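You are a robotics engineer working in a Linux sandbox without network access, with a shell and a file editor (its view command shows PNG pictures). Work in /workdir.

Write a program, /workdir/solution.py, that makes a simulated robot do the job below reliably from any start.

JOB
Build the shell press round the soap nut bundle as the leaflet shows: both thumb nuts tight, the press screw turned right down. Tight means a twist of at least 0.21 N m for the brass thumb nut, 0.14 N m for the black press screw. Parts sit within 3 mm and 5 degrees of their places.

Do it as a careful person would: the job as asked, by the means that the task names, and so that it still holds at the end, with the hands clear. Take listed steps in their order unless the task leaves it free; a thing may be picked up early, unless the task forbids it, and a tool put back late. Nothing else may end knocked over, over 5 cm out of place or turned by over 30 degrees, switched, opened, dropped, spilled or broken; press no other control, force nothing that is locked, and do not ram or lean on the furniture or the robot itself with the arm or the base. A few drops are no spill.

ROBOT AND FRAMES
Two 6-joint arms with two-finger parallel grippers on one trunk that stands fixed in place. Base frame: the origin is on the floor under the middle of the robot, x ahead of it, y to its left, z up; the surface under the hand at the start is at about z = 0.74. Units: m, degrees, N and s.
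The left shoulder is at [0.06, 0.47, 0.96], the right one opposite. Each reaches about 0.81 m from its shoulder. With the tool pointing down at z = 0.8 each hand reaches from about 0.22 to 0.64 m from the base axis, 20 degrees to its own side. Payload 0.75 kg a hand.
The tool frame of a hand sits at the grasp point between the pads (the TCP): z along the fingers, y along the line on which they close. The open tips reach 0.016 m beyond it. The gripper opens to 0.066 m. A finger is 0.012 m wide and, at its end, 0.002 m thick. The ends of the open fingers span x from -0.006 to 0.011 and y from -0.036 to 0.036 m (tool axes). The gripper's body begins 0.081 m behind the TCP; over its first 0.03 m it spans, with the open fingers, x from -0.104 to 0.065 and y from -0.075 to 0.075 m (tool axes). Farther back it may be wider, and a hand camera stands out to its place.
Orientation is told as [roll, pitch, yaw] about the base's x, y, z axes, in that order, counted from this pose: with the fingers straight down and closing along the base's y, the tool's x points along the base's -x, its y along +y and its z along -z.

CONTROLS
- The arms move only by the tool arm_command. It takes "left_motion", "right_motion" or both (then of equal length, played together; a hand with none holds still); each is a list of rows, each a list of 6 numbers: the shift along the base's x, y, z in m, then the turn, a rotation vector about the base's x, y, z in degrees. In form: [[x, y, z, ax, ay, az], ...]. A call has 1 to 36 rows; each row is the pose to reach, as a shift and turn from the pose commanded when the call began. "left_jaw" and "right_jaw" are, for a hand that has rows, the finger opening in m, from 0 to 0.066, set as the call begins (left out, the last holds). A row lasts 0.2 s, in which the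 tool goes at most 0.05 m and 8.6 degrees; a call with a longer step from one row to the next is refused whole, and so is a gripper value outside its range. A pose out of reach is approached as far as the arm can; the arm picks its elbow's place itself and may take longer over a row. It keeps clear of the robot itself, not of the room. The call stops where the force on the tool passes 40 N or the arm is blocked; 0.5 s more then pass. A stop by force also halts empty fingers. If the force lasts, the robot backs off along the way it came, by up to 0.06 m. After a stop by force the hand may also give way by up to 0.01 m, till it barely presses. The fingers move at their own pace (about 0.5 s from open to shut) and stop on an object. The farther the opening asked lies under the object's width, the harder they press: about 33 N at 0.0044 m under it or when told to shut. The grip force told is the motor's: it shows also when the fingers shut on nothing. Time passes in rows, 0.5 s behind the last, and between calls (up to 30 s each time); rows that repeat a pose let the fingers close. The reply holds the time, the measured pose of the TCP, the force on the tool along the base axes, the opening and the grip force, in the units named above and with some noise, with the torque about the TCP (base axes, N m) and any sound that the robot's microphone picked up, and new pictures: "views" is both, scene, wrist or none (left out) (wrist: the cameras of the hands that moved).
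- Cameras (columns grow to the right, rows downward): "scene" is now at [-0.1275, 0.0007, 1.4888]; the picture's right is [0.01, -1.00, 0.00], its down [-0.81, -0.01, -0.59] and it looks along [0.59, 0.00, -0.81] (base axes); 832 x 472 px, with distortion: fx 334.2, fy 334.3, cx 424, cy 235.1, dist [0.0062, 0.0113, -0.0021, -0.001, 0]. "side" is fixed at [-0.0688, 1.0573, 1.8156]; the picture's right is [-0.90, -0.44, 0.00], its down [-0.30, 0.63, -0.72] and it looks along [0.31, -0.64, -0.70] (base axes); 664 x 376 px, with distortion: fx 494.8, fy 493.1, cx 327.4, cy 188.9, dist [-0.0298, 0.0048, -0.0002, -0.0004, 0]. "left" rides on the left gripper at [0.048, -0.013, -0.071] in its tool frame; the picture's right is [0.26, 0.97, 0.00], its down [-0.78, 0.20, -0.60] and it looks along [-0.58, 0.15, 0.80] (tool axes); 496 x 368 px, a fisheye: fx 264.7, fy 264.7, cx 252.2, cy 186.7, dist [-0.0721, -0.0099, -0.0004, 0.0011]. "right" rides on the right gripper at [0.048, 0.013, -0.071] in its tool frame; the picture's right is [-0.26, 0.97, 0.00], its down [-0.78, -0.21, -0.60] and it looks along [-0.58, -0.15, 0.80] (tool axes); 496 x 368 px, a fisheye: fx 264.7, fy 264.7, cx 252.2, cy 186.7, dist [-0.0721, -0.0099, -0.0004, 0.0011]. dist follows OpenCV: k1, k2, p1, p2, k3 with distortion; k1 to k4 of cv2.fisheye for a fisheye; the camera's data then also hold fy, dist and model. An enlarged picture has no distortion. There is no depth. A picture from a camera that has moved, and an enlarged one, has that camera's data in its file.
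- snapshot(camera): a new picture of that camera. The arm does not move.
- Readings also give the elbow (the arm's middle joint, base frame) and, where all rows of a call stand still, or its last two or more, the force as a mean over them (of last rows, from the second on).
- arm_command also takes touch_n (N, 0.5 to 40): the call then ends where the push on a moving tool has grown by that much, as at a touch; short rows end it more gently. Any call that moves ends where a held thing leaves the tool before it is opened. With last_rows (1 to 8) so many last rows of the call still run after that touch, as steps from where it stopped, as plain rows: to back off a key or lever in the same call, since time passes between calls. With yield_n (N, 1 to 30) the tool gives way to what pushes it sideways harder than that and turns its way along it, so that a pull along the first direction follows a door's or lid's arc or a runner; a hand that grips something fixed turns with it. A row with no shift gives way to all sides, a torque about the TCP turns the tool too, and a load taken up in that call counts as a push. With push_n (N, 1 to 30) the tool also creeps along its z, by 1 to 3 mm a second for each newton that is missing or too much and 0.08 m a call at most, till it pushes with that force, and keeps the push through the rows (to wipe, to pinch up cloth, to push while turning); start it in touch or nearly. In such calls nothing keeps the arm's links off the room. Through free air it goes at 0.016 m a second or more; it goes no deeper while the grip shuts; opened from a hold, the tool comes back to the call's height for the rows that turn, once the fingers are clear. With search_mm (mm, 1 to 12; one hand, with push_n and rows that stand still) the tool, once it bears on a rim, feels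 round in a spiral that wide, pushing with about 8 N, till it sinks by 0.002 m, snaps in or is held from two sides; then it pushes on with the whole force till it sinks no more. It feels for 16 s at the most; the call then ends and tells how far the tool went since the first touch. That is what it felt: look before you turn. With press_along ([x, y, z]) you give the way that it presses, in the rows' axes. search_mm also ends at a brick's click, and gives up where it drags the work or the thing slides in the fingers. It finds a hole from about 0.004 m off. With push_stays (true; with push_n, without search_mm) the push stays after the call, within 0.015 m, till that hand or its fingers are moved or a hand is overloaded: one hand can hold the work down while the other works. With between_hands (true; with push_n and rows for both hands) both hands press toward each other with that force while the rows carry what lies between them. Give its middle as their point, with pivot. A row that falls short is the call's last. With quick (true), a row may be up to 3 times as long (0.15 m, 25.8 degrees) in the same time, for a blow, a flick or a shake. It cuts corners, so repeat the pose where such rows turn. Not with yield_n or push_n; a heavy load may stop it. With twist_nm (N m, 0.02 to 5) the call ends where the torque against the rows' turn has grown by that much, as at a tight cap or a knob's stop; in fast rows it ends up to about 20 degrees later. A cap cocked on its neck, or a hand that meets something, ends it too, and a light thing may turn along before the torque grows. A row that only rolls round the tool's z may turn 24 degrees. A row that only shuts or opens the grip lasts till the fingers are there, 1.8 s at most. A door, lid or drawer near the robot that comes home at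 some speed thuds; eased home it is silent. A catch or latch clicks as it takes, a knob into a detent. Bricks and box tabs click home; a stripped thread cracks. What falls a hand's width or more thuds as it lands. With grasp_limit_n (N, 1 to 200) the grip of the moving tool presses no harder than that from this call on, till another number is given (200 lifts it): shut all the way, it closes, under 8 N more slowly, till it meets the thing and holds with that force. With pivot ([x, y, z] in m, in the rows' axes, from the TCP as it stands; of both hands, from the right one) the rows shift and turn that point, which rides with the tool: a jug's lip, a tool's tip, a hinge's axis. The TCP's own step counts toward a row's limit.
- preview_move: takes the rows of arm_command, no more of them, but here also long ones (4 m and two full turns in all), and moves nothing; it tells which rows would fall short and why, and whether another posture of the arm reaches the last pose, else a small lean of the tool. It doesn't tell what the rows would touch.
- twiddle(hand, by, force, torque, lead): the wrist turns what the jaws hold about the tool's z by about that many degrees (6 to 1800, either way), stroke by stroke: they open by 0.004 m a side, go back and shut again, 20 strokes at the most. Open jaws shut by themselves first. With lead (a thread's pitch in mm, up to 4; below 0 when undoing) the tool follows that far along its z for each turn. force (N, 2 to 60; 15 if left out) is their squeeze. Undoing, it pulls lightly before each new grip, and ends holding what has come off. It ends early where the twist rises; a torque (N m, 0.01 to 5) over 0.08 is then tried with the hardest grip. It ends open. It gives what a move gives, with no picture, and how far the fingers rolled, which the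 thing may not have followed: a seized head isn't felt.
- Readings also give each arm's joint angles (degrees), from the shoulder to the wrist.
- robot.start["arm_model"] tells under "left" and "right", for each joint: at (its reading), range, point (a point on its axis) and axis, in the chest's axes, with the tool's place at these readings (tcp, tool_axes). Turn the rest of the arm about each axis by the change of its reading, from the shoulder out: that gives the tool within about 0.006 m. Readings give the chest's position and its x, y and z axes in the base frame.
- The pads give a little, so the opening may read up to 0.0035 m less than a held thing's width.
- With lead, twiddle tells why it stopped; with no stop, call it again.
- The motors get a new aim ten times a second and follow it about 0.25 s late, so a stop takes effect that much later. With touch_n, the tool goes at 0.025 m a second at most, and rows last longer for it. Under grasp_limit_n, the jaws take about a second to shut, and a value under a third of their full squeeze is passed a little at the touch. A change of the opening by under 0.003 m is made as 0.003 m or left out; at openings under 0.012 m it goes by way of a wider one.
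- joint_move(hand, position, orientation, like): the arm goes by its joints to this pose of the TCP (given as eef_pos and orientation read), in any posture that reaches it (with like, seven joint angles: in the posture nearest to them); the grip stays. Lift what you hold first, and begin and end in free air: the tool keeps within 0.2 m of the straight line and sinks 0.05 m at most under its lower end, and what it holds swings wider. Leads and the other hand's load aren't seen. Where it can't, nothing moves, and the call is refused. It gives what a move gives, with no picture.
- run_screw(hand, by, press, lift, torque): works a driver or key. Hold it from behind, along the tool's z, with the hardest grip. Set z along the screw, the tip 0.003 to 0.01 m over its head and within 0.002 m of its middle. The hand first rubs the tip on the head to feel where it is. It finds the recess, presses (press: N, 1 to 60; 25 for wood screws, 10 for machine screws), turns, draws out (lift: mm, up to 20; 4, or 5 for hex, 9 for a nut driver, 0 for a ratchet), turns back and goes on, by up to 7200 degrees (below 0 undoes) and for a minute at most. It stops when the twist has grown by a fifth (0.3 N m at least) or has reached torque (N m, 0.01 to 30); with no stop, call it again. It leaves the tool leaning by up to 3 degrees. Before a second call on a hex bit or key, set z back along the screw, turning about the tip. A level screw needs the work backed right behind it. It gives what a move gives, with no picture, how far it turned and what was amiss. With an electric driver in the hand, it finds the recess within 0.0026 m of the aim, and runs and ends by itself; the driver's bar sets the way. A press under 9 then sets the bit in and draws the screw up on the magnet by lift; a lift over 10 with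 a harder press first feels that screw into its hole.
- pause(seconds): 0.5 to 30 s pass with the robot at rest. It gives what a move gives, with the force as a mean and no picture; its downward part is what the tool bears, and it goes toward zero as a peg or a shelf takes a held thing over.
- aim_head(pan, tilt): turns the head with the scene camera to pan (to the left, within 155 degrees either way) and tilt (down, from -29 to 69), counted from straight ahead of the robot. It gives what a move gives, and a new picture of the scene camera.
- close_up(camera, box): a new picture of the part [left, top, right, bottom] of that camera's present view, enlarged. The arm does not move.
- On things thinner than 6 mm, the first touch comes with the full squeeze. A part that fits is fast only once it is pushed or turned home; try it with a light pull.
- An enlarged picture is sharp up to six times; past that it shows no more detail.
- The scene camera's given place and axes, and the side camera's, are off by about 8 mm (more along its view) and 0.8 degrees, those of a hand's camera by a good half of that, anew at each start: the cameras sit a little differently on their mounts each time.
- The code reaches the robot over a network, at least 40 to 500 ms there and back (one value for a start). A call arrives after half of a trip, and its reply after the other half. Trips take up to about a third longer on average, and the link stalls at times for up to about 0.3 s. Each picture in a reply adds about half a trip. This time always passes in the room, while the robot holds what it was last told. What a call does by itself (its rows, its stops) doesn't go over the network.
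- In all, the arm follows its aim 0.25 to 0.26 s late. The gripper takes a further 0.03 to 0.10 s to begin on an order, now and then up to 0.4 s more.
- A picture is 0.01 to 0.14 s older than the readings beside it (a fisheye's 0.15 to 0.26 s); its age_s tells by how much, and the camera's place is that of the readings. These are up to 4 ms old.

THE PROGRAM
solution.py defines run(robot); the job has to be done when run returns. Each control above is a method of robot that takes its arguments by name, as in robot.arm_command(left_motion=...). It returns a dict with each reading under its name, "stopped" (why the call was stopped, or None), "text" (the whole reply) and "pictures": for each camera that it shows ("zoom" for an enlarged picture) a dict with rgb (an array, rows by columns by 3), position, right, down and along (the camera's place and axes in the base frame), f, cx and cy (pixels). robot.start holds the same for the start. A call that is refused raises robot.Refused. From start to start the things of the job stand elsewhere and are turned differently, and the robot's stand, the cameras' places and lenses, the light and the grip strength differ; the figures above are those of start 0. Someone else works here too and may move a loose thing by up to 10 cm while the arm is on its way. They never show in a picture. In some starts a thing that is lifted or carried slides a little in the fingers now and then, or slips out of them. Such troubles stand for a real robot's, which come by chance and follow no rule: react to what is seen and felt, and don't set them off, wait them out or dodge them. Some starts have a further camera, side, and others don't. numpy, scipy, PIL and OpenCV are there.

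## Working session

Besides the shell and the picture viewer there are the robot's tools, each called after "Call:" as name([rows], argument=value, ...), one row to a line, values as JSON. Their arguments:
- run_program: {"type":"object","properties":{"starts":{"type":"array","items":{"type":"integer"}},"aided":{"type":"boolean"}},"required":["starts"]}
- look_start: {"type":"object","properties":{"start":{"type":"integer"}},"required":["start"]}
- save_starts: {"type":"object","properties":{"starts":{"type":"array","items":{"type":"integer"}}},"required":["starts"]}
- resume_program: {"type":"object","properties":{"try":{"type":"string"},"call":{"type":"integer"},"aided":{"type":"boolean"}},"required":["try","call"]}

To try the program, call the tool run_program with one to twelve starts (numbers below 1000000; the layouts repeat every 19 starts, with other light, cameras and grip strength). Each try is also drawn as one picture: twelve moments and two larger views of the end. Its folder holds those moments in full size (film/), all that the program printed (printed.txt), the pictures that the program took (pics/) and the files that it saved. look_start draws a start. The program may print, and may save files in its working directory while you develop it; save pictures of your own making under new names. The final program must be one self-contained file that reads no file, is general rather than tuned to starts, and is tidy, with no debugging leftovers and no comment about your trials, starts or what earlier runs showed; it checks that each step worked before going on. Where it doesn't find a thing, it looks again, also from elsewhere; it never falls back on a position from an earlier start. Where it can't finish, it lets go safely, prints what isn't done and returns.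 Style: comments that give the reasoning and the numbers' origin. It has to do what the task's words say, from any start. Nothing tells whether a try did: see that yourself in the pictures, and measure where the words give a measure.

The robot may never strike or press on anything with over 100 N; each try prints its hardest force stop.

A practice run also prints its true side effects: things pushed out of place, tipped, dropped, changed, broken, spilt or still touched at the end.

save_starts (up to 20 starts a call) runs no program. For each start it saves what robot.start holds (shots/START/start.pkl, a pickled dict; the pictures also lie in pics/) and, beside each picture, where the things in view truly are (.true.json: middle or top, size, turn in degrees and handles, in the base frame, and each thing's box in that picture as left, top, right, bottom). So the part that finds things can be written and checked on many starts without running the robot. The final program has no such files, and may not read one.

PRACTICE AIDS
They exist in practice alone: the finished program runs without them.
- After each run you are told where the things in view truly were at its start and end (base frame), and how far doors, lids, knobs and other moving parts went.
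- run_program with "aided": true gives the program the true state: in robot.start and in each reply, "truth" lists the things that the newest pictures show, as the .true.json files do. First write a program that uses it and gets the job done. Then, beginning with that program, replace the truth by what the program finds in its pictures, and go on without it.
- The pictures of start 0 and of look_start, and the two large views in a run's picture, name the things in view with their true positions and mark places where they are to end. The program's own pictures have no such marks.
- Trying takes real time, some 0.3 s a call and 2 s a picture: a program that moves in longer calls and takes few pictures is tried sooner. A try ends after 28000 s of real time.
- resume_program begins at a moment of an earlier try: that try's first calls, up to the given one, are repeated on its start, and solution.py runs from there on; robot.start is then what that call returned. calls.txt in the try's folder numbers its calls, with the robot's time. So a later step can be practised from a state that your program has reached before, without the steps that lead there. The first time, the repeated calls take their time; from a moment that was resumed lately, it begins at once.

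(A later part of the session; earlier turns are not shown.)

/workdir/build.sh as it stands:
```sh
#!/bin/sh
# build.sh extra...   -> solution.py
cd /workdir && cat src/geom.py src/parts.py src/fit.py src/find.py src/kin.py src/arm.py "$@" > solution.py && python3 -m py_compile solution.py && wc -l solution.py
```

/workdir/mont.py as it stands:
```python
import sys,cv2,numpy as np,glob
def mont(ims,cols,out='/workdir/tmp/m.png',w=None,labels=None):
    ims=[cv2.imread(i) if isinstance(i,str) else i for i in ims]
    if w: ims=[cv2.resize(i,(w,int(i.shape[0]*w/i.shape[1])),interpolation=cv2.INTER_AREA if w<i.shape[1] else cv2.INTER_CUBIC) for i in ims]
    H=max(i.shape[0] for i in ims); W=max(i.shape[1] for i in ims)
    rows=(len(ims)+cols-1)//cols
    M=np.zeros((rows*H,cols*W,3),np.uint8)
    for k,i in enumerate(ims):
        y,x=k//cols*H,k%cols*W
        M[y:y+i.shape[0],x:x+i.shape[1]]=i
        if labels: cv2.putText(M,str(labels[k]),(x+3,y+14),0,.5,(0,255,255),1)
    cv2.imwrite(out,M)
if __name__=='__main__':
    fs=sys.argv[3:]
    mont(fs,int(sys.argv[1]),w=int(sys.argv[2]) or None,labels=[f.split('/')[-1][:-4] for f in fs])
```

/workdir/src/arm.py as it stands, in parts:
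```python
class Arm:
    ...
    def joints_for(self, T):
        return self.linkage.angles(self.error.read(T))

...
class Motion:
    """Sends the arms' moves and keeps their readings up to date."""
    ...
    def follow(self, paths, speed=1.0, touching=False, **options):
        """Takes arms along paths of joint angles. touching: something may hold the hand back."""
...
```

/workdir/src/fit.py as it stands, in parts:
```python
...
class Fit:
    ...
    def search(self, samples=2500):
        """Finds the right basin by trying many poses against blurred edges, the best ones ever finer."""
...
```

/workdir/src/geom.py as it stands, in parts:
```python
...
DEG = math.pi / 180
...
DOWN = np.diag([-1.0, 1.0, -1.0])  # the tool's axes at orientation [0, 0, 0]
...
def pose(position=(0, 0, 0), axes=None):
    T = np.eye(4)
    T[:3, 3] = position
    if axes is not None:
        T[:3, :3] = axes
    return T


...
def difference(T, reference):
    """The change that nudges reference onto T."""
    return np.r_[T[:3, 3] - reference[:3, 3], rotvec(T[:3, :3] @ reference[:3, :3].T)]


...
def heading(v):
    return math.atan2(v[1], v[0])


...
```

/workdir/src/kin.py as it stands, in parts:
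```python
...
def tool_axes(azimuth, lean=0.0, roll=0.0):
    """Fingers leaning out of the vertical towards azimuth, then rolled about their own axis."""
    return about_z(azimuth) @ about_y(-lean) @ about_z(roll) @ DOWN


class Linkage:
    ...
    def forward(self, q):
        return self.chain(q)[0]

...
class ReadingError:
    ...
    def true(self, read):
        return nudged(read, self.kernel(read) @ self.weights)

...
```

```bash
cd /workdir && sed 's/  */ /g; s/\[ /[/g' runs/015_start0/log.txt | cut -c1-460
```

```text
 23 0 0.0037274159629076763 [1. 65. 65. 0.]
 23 0 0.0025941519574372617 [-1. 65. 65. 0.]
 23 0 == drag
 24 62 arm_com l [472.5 24.4 812.4] o13.2 F[10. -10. -6.] r [490.5 -107.3 813.4] o13.7 F[12. 10. -8.] 
 24 62 TEXT {} left joints allow a turn about the tool's z of: [170.0, -170.0] / right joints allow a turn about the tool's z of: [170.0, -170.0] ['t', "left joints allow a turn about the tool's z of", "right joints allow a turn about the tool's z of"]
 25 64 arm_com l [446.4 26. 812.6] o13.2 F[9. -10. -6.] r [461.2 -106.4 813.4] o13.7 F[12. 9. -7.] 
 25 64 TEXT {} left joints allow a turn about the tool's z of: [170.0, -170.0] / right joints allow a turn about the tool's z of: [170.0, -170.0] ['t', "left joints allow a turn about the tool's z of", "right joints allow a turn about the tool's z of"]
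 26 66 arm_com l [418.9 27.3 812.6] o13.2 F[9. -11. -8.] r [429.5 -105.7 813.2] o13.7 F[10. 7. -6.] 
 26 66 TEXT {} left joints allow a turn about the tool's z of: [170.0, -170.0] / right joints allow a turn about the tool's z of: [170.0, -170.0] ['t', "left joints allow a turn about the tool's z of", "right joints allow a turn about the tool's z of"]
 27 68 arm_com l [389.4 31.9 811.4] o13.2 F[7. -9. -7.] r [396.6 -101.2 814.6] o13.7 F[10. 8. -7.] 
 27 68 TEXT {} left joints allow a turn about the tool's z of: [170.0, -170.0] / right joints allow a turn about the tool's z of: [170.0, -170.0] ['t', "left joints allow a turn about the tool's z of", "right joints allow a turn about the tool's z of"]
 28 70 arm_com l [361.4 35.2 809.4] o13.4 F[6. -9. -10.] r [361.8 -98.8 811.3] o14.0 F[7. 4. -8.] 
 28 70 TEXT {} left joints allow a turn about the tool's z of: [170.0, -170.0] / right joints allow a turn about the tool's z of: [170.0, -170.0] ['t', "left joints allow a turn about the tool's z of", "right joints allow a turn about the tool's z of"]
 29 72 arm_com l [341.3 38. 808.9] o13.4 F[9. -11. 0.] r [338.9 -96.5 809.7] o14.0 F[8. 5. 1.] 
 29 72 TEXT {} left joints allow a turn about the tool's z of: [80.0, -170.0] / right joints allow a turn about the tool's z of: [170.0, -80.0] ['t', "left joints allow a turn about the tool's z of", "right joints allow a turn about the tool's z of"]
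 30 74 arm_com l [308.8 41.3 806. ] o13.4 F[6. -8. -2.] r [307.4 -94.5 806.7] o14.0 F[9. 7. -2.] 
 30 74 TEXT {} left joints allow a turn about the tool's z of: [0.0, -140.0] / right joints allow a turn about the tool's z of: [170.0, -80.0] ['t', "left joints allow a turn about the tool's z of", "right joints allow a turn about the tool's z of"]
 31 75 arm_com l [303.6 41.7 804.3] o13.4 F[3. -7. -2.] r [300.8 -93.9 805. ] o13.7 F[6. 6. -1.] 
 31 75 TEXT {} left hand out of reach, approached as far as the arm can: row 1 (row 1: the arm would meet the robot's body; short by 0.004 m and 0.0 degrees) / left joints allow a turn about the tool's z of: [0.0, -140.0] / right joints allow a turn about the tool's z of: [170.0, -80.0] ['t', 'left hand out of reach, approached as far as the arm can', "left joints allow a turn about the tool's z of", "right joints allow a turn about the tool's z of"]
 32 77 arm_com l [301.9 41.2 804.2] o13.4 F[3. -6. -2.] r [295.2 -94.6 804.8] o13.7 F[8. 6. -3.] 
 32 77 TEXT {} left hand out of reach, approached as far as the arm can: row 2 (row 2: the arm would meet the robot's body; short by 0.009 m and 1.0 degrees) / left joints allow a turn about the tool's z of: [0.0, -140.0] / right joints allow a turn about the tool's z of: [170.0, -80.0] ['t', 'left hand out of reach, approached as far as the arm can', "left joints allow a turn about the tool's z of", "right joints allow a turn about the tool's z of"]
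 33 79 arm_com l [331.3 30.2 801.9] o9.5 F[-16. 12. 4.] r [317.1 -92.8 803.3] o13.7 F[-19. -16. 8.] 
 33 79 TEXT {} left joints allow a turn about the tool's z of: [170.0, -170.0] / right joints allow a turn about the tool's z of: [170.0, -170.0] ['t', "left joints allow a turn about the tool's z of", "right joints allow a turn about the tool's z of"]
 34 81 arm_com l [348.5 32.9 807.7] o40.0 F[-5. 2. 1.] r [333.1 -94.6 809.4] o39.8 F[-2. -1. 1.] 
 34 81 TEXT {'left_jaw': 0.04, 'right_jaw': 0.04} left joints allow a turn about the tool's z of: [170.0, -170.0] / right joints allow a turn about the tool's z of: [170.0, -170.0] ['t', "left joints allow a turn about the tool's z of", "right joints allow a turn about the tool's z of"]
 35 83 arm_com l [339.5 56.3 837.6] o41.2 F[-4. -13. -9.] r [339.1 -146.1 843. ] o39.8 F[2. 2. -4.] 
 35 83 TEXT {} left joints allow a turn about the tool's z of: [170.0, -170.0] / right joints allow a turn about the tool's z of: [170.0, -170.0] ['t', "left joints allow a turn about the tool's z of", "right joints allow a turn about the tool's z of"]
```

```bash
cd /workdir && cat > exp/e15.py <<'E'

import re
def run(robot):
    M = Motion(robot); out = open('log.txt', 'w')
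    left, right = M.arms
    M.follow({a: [a.joints_for(pose((0.25, -0.5 * a.side, 1.05), DOWN))] for a in M.arms}, jaws=0.045, hold=2)
    first = True
    for arm in (right,):
        cur = arm.linkage.forward(arm.expected + arm.slack)
        for lean, roll in ((0, 0), (0, 90), (0, 150), (0, -90), (45, 0), (65, 0)):
            for y in (0.03, -0.08, -0.25):
                res = []
                for z in (0.76, 0.80, 0.84, 0.90, 1.0):
                    xs = np.arange(0.34, 0.05, -0.01)
                    Ts = [pose((x, y, z), tool_axes(0 if lean == 0 else heading(np.array([x, y, 0]) - arm.linkage.shoulder), lean * DEG, roll * DEG)) for x in xs]
                    Ts = [pose((0.3, -0.3, 1.0), Ts[0][:3, :3])] + Ts
                    rows = [(difference(T, cur) / np.repeat([1, DEG], 3)).round(5).tolist() for T in Ts]
                    r = robot.preview_move(right_motion=rows)
                    if first: print(r['text'], list(r), file=out); first = False
                    m = re.search(r'row (\d+)[^;]*?(body|arm|reach|joint)', r['text'])
                    res.append((z, None if not m else (round(xs[int(m.group(1)) - 2], 3), r['text'][m.start():m.start() + 50])))
                print(lean, roll, y, res, file=out, flush=True)
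E
./build.sh exp/e15.py
```

```text
1169 solution.py
```

Call:
run_program(starts=[0])

```text
start 0: the program ran to its end; ended at 38 s after 91 calls; force stops 0; side effects: none; picture: runs/016_start0/film.png
truly, at the start (base frame, m): red press frame middle [0.507, -0.031, 0.823], turned -78.0 degrees; drip cup middle [0.596, 0.12, 0.77], turned -92.0 degrees; black sieve plate middle [0.599, 0.269, 0.756], turned 139.0 degrees; press basket middle [0.506, 0.124, 0.772], turned -92.0 degrees; brown soap nut bundle middle [0.525, 0.282, 0.76], turned 97.0 degrees; wooden ram middle [0.499, 0.196, 0.763], turned 120.0 degrees; red press bridge middle [0.44, -0.286, 0.761], turned 76.0 degrees; brass thumb nut middle [0.544, -0.175, 0.755], turned -169.0 degrees; brass thumb nut middle [0.517, -0.289, 0.755], turned 112.0 degrees; black press screw middle [0.591, -0.23, 0.773], turned -92.0 degrees; teal t-shirt middle [0.511, 0.543, 0.772], its own corners (two of the hem, then the upper outer ends) [[0.515, 0.464, 0.741], [0.507, 0.536, 0.741], [0.609, 0.592, 0.741], [0.434, 0.488, 0.741]], the middle of its top edge [0.534, 0.627, 0.745], 20% lying open; teal parts board middle [0.519, -0.027, 0.755], turned -92.0 degrees
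truly, at the end (base frame, m): red press frame middle [0.507, -0.031, 0.823], turned -78.0 degrees; drip cup middle [0.596, 0.12, 0.77], turned -92.0 degrees; black sieve plate middle [0.599, 0.269, 0.756], turned 139.0 degrees; press basket middle [0.506, 0.124, 0.772], turned -92.0 degrees; brown soap nut bundle middle [0.525, 0.282, 0.76], turned 97.0 degrees; wooden ram middle [0.499, 0.196, 0.763], turned 120.0 degrees; red press bridge middle [0.44, -0.286, 0.761], turned 76.0 degrees; brass thumb nut middle [0.544, -0.175, 0.755], turned -169.0 degrees; brass thumb nut middle [0.517, -0.289, 0.755], turned 112.0 degrees; black press screw middle [0.591, -0.23, 0.773], turned -92.0 degrees; teal t-shirt middle [0.511, 0.543, 0.772], its own corners (two of the hem, then the upper outer ends) [[0.515, 0.464, 0.741], [0.507, 0.536, 0.741], [0.609, 0.592, 0.741], [0.434, 0.488, 0.741]], the middle of its top edge [0.534, 0.627, 0.745], 20% lying open
```

View /workdir/start0/pics/000_side.png

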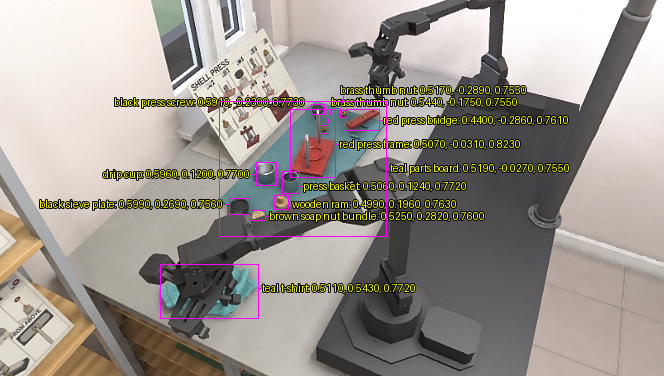

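```bash
cd /workdir && head -c 1500 runs/016_start0/log.txt; echo; tail -18 runs/016_start0/log.txt | sed "s/np.float64//g; s/row [0-9]*//g; s/the arm would meet the robot's/BODY/g" | python3 -c "
import sys,re
for l in sys.stdin: print(re.sub(r\", ['\\\"][^)]*?['\\\"]\)\", '', l.strip())[:260])"
```

```text
right hand would fall short: row 13, 14, 15, 16, 17, 18, 19, 20, 21, 22, 23, 24, 25, 26, 27, 28, 29, 30, 31 (row 13: the arm would meet the robot's body; short by 0.005 m and 0.0 degrees; no clear posture reaches the last pose from here) ['stopped', 'text', 'right hand would fall short', 'pictures']
0 0 0.03 [(0.76, (np.float64(0.23), 'row 13, 14, 15, 16, 17, 18, 19, 20, 21, 22, 23, 24')), (0.8, (np.float64(0.19), 'row 17, 18, 19, 20, 21, 22, 23, 24, 25, 26, 27, 28')), (0.84, (np.float64(0.18), 'row 18, 19, 20, 21, 22, 23, 24, 25, 26, 27, 28, 29')), (0.9, None), (1.0, (np.float64(0.34), 'row 2, 3, 4, 5 (row 2: the arm is stretched; short'))]
0 0 -0.08 [(0.76, (np.float64(0.23), 'row 13, 14, 15, 16, 17, 18, 19, 20, 21, 22, 23, 24')), (0.8, (np.float64(0.19), 'row 17, 18, 19, 20, 21, 22, 23, 24, 25, 26, 27, 28')), (0.84, (np.float64(0.18), 'row 18, 19, 20, 21, 22, 23, 24, 25, 26, 27, 28, 29')), (0.9, None), (1.0, None)]
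0 0 -0.25 [(0.76, (np.float64(0.23), 'row 13, 14, 15, 16, 17, 18, 19, 20, 21, 22, 23, 24')), (0.8, (np.float64(0.19), 'row 17, 18, 19, 20, 21, 22, 23, 24, 25, 26, 27, 28')), (0.84, (np.float64(0.18), 'row 18, 19, 20, 21, 22, 23, 24, 25, 26, 27, 28, 29')), (0.9, None), (1.0, None)]
0 90 0.03 [(0.76, (np.float64(0.22), 'row 14, 15, 16, 17, 18, 19, 20, 21, 22, 23, 24, 25')), (0.8, (np.float64(0.21), 'row 15, 16, 17, 18, 19, 20, 21, 22, 23, 24, 25, 26')), (0.84, (np.float64(0.2), 'row 16, 17, 18, 19, 20, 21, 22, 23, 24, 25, 26, 27')), (0.9, None), (1.0, (np.float64(
0 0 0.03 [(0.76, ((0.23)), (0.8, ((0.19)), (0.84, ((0.18)), (0.9, None), (1.0, ((0.34))]
0 0 -0.08 [(0.76, ((0.23)), (0.8, ((0.19)), (0.84, ((0.18)), (0.9, None), (1.0, None)]
0 0 -0.25 [(0.76, ((0.23)), (0.8, ((0.19)), (0.84, ((0.18)), (0.9, None), (1.0, None)]
0 90 0.03 [(0.76, ((0.22)), (0.8, ((0.21)), (0.84, ((0.2)), (0.9, None), (1.0, ((0.34))]
0 90 -0.08 [(0.76, ((0.22)), (0.8, ((0.21)), (0.84, ((0.2)), (0.9, None), (1.0, None)]
0 90 -0.25 [(0.76, ((0.22)), (0.8, ((0.21)), (0.84, ((0.2)), (0.9, None), (1.0, None)]
0 150 0.03 [(0.76, ((0.22)), (0.8, ((0.21)), (0.84, ((0.19)), (0.9, None), (1.0, ((0.34))]
0 150 -0.08 [(0.76, ((0.22)), (0.8, ((0.21)), (0.84, ((0.19)), (0.9, None), (1.0, None)]
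0 150 -0.25 [(0.76, ((0.22)), (0.8, ((0.21)), (0.84, ((0.19)), (0.9, None), (1.0, None)]
0 -90 0.03 [(0.76, ((0.23)), (0.8, ((0.21)), (0.84, ((0.2)), (0.9, ((0.08)), (1.0, ((0.34))]
0 -90 -0.08 [(0.76, ((0.24)), (0.8, ((0.21)), (0.84, ((0.2)), (0.9, ((0.08)), (1.0, ((0.08))]
0 -90 -0.25 [(0.76, ((0.22)), (0.8, ((0.21)), (0.84, ((0.2)), (0.9, ((0.07)), (1.0, ((0.07))]
45 0 0.03 [(0.76, ((0.27)), (0.8, ((0.24)), (0.84, ((0.2)), (0.9, None), (1.0, None)]
45 0 -0.08 [(0.76, ((0.34)), (0.8, ((0.24)), (0.84, ((0.2)), (0.9, None), (1.0, None)]
45 0 -0.25 [(0.76, ((0.34)), (0.8, ((0.34)), (0.84, ((0.34)), (0.9, ((0.34)), (1.0, None)]
65 0 0.03 [(0.76, ((0.27)), (0.8, ((0.27)), (0.84, ((0.23)), (0.9, None), (1.0, None)]
65 0 -0.08 [(0.76, ((0.34)), (0.8, ((0.34)), (0.84, ((0.34)), (0.9, None), (1.0, None)]
65 0 -0.25 [(0.76, ((0.05)), (0.8, ((0.05)), (0.84, ((0.05)), (0.9, ((0.05)), (1.0, ((0.05))]
```

```bash
cd /workdir && cat tmp/t21.py && cat devlib.py | head -40 && python3 - <<'E'
import json
for n in range(19):
    t=json.load(open(f'shots/{n}/pics/000_scene.true.json'))
    t=t if isinstance(t,list) else t.get('things') or list(t.values())[0]
    print(n, [(x['name'][-5:], [round(v*1000) for v in x['middle'][:2]], x.get('turned', x.get('turn'))) for x in t if 'frame' in x['name'] or 'board' in x['name']])
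E
```

```text
# offline planner check on the survey logs
import sys,time,os; sys.path.insert(0,'/workdir')
from devlib import *
globals().update(src(*['src/%s.py'%n for n in 'geom parts fit find kin arm cell job'.split()]))
class R: pass
for s in map(int,sys.argv[1:]):
    r=R(); r.start=pickle.load(open(f'shots/{s}/start.pkl','rb')); J=Job(r); c=J.cell
    for a in J.arms: a.read=a.hand.pose=J.rest_pose(a); a.expected=a.joints
    T=[t for t in json.load(open(f'shots/{s}/pics/000_scene.true.json'))['things'] if t['name'] in SHORT]
    for b in [c.board,c.frame]+c.parts:
        t=next((t for t in T if SHORT[t['name']]==b.name),None)
        if not t: print('no truth',b.name); continue
        T.remove(t); b.found=True
        b.pose=pose(np.array(t['centre'])-[0,0,t['size'][2]/2],about_z(t['yaw']*DEG))
        if b.name in('ram','bundle','nut'): b.local[2,3]=max(b.local[2,3],.748)
    t0=time.time()
    J.travel=J.settle=lambda *a,**k:None; J.eyes.look=J.motion.move=J.motion.jaws=J.travel
    for a in J.arms: a.opening=.012
    w=J.take_posts(); out=[' '.join(f'{a.name[0]}{v[0]:+d} h{v[1]/MM:.0f} l{v[2]/DEG:.0f} a{v[3]/DEG:.0f}' for a,v in w.items())+f' {time.time()-t0:.0f}s']
    c.frame.pose=J.frame_goal(); out.append('y%.0f'%(c.frame.position[1]/MM))
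    for p in c.parts:
        if not p.found: continue
        t0=time.time(); o=p.name[:3]
        try:
          for k in range(3):
            arm,lean,T_,place,pl=c.plan(p); o+=f' {arm.name[0]}{lean}'
            if place is None: break
            p.pose=place; o+='>(%.2f,%.2f)'%tuple(place[:2,3])
        except Setback as e: o+=' FAIL'
        p.hang_on(c.frame); p.local=p.seat; out.append(o+f' {time.time()-t0:.0f}s')
    print(s,' | '.join(out),flush=True)
import sys,pickle,json,glob,numpy as np,cv2
sys.path.insert(0,'/workdir')
from mont import mont
np.set_printoptions(precision=2,suppress=True,linewidth=170)
def loadpic(f):
    f=f.replace('.png','').replace('.json','')
    d=json.load(open(f+'.json')); d['rgb']=cv2.imread(f+'.png')[...,::-1].copy(); return d
def src(*names):
    g={}
    for n in names: exec(compile(open('/workdir/'+n).read(),n,'exec'),g)
    return {k:v for k,v in g.items() if not k.startswith('__')}
SHORT={'red press frame':'frame','drip cup':'cup','black sieve plate':'sieve','press basket':'basket','brown soap nut bundle':'bundle','wooden ram':'ram','red press bridge':'bridge','brass thumb nut':'nut','black press screw':'screw','teal parts board':'board'}
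def draw(pic,traces,k=1,crop=None):
    im=np.ascontiguousarray(pic.rgb[...,::-1])
    im=cv2.resize(im,None,fx=k,fy=k,interpolation=cv2.INTER_CUBIC)
    for t in traces:
        if t.picture is not pic: continue
        o,w=pic.edges_across(t.pixels,t.normals,5)
        near=np.abs(o)<np.hypot(0.9,0.3e-3*t.scale)[:,None]
        ok=(w*near).max(1)>0.2
        for p,g in zip(t.pixels,ok):
            cv2.circle(im,(int(((p[0]+.5)*k-.5)*16),int(((p[1]+.5)*k-.5)*16)),14,(0,255,0) if g else (255,0,255),-1,cv2.LINE_AA,4)
    if crop: im=im[crop[1]*k:crop[3]*k,crop[0]*k:crop[2]*k]
    return imTraceback (most recent call last):
  File "<stdin>", line 5, in <module>
KeyError: 'middle'
```

```bash
cd /workdir && python3 - <<'E'
import json
for n in range(19):
    t=json.load(open(f'shots/{n}/pics/000_scene.true.json'))['things']
    print(n, [(x['name'][-5:], [round(v*1000) for v in x['centre'][:2]], x.get('yaw')) for x in t if 'frame' in x['name'] or 'board' in x['name']])
E
sed -n 1,175p src/geom.py
```

```text
0 [('frame', [507, -31], -78.0), ('board', [519, -27], -92.0)]
1 [('frame', [527, 73], 164.0), ('board', [534, 36], -91.0)]
2 [('frame', [504, -41], -149.0), ('board', [530, -30], -90.0)]
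3 [('frame', [499, -25], -171.0), ('board', [530, -30], -90.0)]
4 [('frame', [516, -91], -91.0), ('board', [501, -91], -91.0)]
5 [('frame', [541, 15], -90.0), ('board', [526, 15], -90.0)]
6 [('frame', [539, -74], -89.0), ('board', [524, -74], -89.0)]
7 [('frame', [511, 4], -25.0), ('board', [530, 20], -90.0)]
8 [('frame', [581, 17], 8.0), ('board', [532, -8], -88.0)]
9 [('frame', [545, 20], -90.0), ('board', [530, 20], -90.0)]
10 [('frame', [574, -113], -20.0), ('board', [525, -76], -89.0)]
11 [('frame', [551, -22], -18.0), ('board', [522, -24], -93.0)]
12 [('frame', [503, -123], 4.0), ('board', [535, -75], -91.0)]
13 [('frame', [577, 34], -166.0), ('board', [530, 20], -90.0)]
14 [('frame', [575, -47], -10.0), ('board', [535, -24], -91.0)]
15 [('frame', [517, -136], -94.0), ('board', [502, -135], -94.0)]
16 [('frame', [543, -31], -88.0), ('board', [528, -31], -88.0)]
17 [('frame', [508, 61], 125.0), ('board', [520, 62], -92.0)]
18 [('frame', [531, -25], -95.0), ('board', [516, -24], -95.0)]
import copy
import functools
import itertools
import math

import cv2
import numpy as np
from scipy.ndimage import gaussian_filter1d
from scipy.spatial import ConvexHull
from scipy.spatial.transform import Rotation

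MM = 0.001
DEG = math.pi / 180
UP = np.array([0.0, 0.0, 1.0])
DOWN = np.diag([-1.0, 1.0, -1.0])  # the tool's axes at orientation [0, 0, 0]
DIRECTIONS = 12  # edge directions told apart


# ----------------------------------------------------------------------------
# Poses are 4x4 matrices; lengths are metres and angles radians unless marked.
# ----------------------------------------------------------------------------

def unit(v):
    v = np.asarray(v, float)
    return v / (np.linalg.norm(v, axis=-1, keepdims=True) + 1e-12)


def rot(vector):
    return Rotation.from_rotvec(np.asarray(vector, float)).as_matrix()


def rotvec(matrix):
    return Rotation.from_matrix(matrix[:3, :3]).as_rotvec()


def pose(position=(0, 0, 0), axes=None):
    T = np.eye(4)
    T[:3, 3] = position
    if axes is not None:
        T[:3, :3] = axes
    return T


def inv(T):
    return pose(-T[:3, :3].T @ T[:3, 3], T[:3, :3].T)


def apply(T, points):
    return np.asarray(points, float) @ T[:3, :3].T + T[:3, 3]


def nudged(T, change):
    """T shifted by change[:3] and turned about its own origin by change[3:]."""
    return pose(T[:3, 3] + change[:3], rot(change[3:6]) @ T[:3, :3])


def difference(T, reference):
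    """The change that nudges reference onto T."""
    return np.r_[T[:3, 3] - reference[:3, 3], rotvec(T[:3, :3] @ reference[:3, :3].T)]


def shifted(T, shift):
    return pose(T[:3, 3] + shift, T[:3, :3])


def swing(a, b):
    """The smallest rotation that takes direction a to direction b."""
    a, b = unit(a), unit(b)
    axis = np.cross(a, b)
    return rot(unit(axis) * math.atan2(np.linalg.norm(axis), a @ b))


def angle_between(a, b):
    return math.acos(np.clip(unit(a) @ unit(b), -1, 1))


def heading(v):
    return math.atan2(v[1], v[0])


def wrap(angle):
    return (angle + math.pi) % (2 * math.pi) - math.pi


# ----------------------------------------------------------------------------
# Shapes: the edges that a camera sees of a thing, and the solids that hide them.
# ----------------------------------------------------------------------------

class Shape:
    """Built in millimetres, kept in metres."""

    STEP = 2.0  # mm between edge samples

    def __init__(self, period=None):
        """period: the turn about z after which it looks the same again; None if it is round."""
        self.round = period is None
        self.period = period or 2 * math.pi
        self.turns = 1 if self.round else round(period / (7.5 * DEG if period > 2 else 20 * DEG))
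        self.edges = np.zeros((0, 13))  # point, tangent, both faces' normals, 1 if a crease
        self.cones = []                 # x, y, r0, z0, r1, z1: their outline depends on the eye
        self.tubes = []                 # x, y, inner r, outer r, z0, z1
        self.hulls = []                 # half-spaces of convex solids
        self.skins = []                 # points on each solid, for clearances and silhouettes

    def add(self, points, tangents, first, second, crease):
        columns = [np.broadcast_to(c, points.shape) for c in (points * MM, tangents, first, second)]
        self.edges = np.vstack([self.edges, np.c_[np.hstack(columns), np.full(len(points), crease)]])

    def lathe(self, profile, at=(0, 0), skip=(), smooth=False):
        """A turned surface; the (r, z) profile runs with the material on its left."""
        profile = np.array(profile, float)
        along = unit(np.diff(profile, axis=0))
        normals = np.c_[along[:, 1], -along[:, 0]]
        for i in range(1, len(profile) - 1):
            if i in skip:
                continue
            r, z = profile[i]
            a = np.linspace(0, 2 * math.pi, max(24, int(2 * math.pi * r / self.STEP)), endpoint=False)
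            out = np.c_[np.cos(a), np.sin(a), 0 * a]
            faces = [out * n[0] + UP * n[1] for n in normals[i - 1:i + 1]]
            self.add(out * r + [*at, z], np.cross(UP, out), *faces, not smooth)
        for (r0, z0), (r1, z1) in zip(profile, profile[1:]):
            if z1 - z0 > 1.5:
                self.cones.append(np.array([*at, r0, z0, r1, z1]) * MM)
        return self

    def tube(self, inner, outer, z0, z1, at=(0, 0)):
        self.tubes.append(np.array([*at, inner, outer, z0, z1]) * MM)
        a = np.linspace(0, 2 * math.pi, max(8, int(outer)), endpoint=False)
        heights = np.linspace(z0, z1, 2 + int((z1 - z0) / 8))
        self.skins.append(np.vstack([np.c_[at[0] + outer * np.cos(a), at[1] + outer * np.sin(a), z + 0 * a]
                                     for z in heights]) * MM)
        return self

    def hull(self, points):
        points = np.array(points, float) * MM
        planes = np.unique(ConvexHull(points).equations.round(7), axis=0)
        on = np.abs(points @ planes[:, :3].T + planes[:, 3]) < 1e-6
        ribs = [np.linspace(points[i], points[j], 2 + int(np.linalg.norm(points[i] - points[j]) / (8 * MM)))
                for i, j in itertools.combinations(range(len(points)), 2) if (on[i] & on[j]).sum() > 1]
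        self.hulls.append(planes)
        self.skins.append(np.unique(np.vstack(ribs).round(6), axis=0))
        return self

    def skin(self):
        return np.vstack(self.skins)

    def middle(self):
        return (self.skin.min(axis=0) + self.skin.max(axis=0)) / 2

    def radius(self):
        return np.linalg.norm(self.skin - self.middle, axis=1).max()

    def distance(self, points):
        """How far the nearest of the points is from the solids at least; below zero if inside."""
        gaps = [(points @ planes[:, :3].T + planes[:, 3]).max(axis=1).min() for planes in self.hulls]
        for x, y, inner, outer, z0, z1 in self.tubes:
            r = np.hypot(points[:, 0] - x, points[:, 1] - y)
            sideways = np.maximum(r - outer, inner - r) if inner else r - outer
            gaps.append(np.maximum(sideways, np.maximum(z0 - points[:, 2], points[:, 2] - z1)).min())
        return min(gaps)

    def line(self, a, b, first, second, step=None, crease=True):
        a, b = np.array(a, float), np.array(b, float)
        n = max(2, int(np.linalg.norm(b - a) / (step or self.STEP)))
        self.add(a + np.outer((np.arange(n) + 0.5) / n, b - a), unit(b - a), unit(first), unit(second), crease)
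        return self

    def box(self, low, high, radius=0.0, step=None):
        """A block; rounded edges only show where they are its outline, at one of three facets."""
        bounds = np.array([low, high], float)
        axes = np.eye(3)
```

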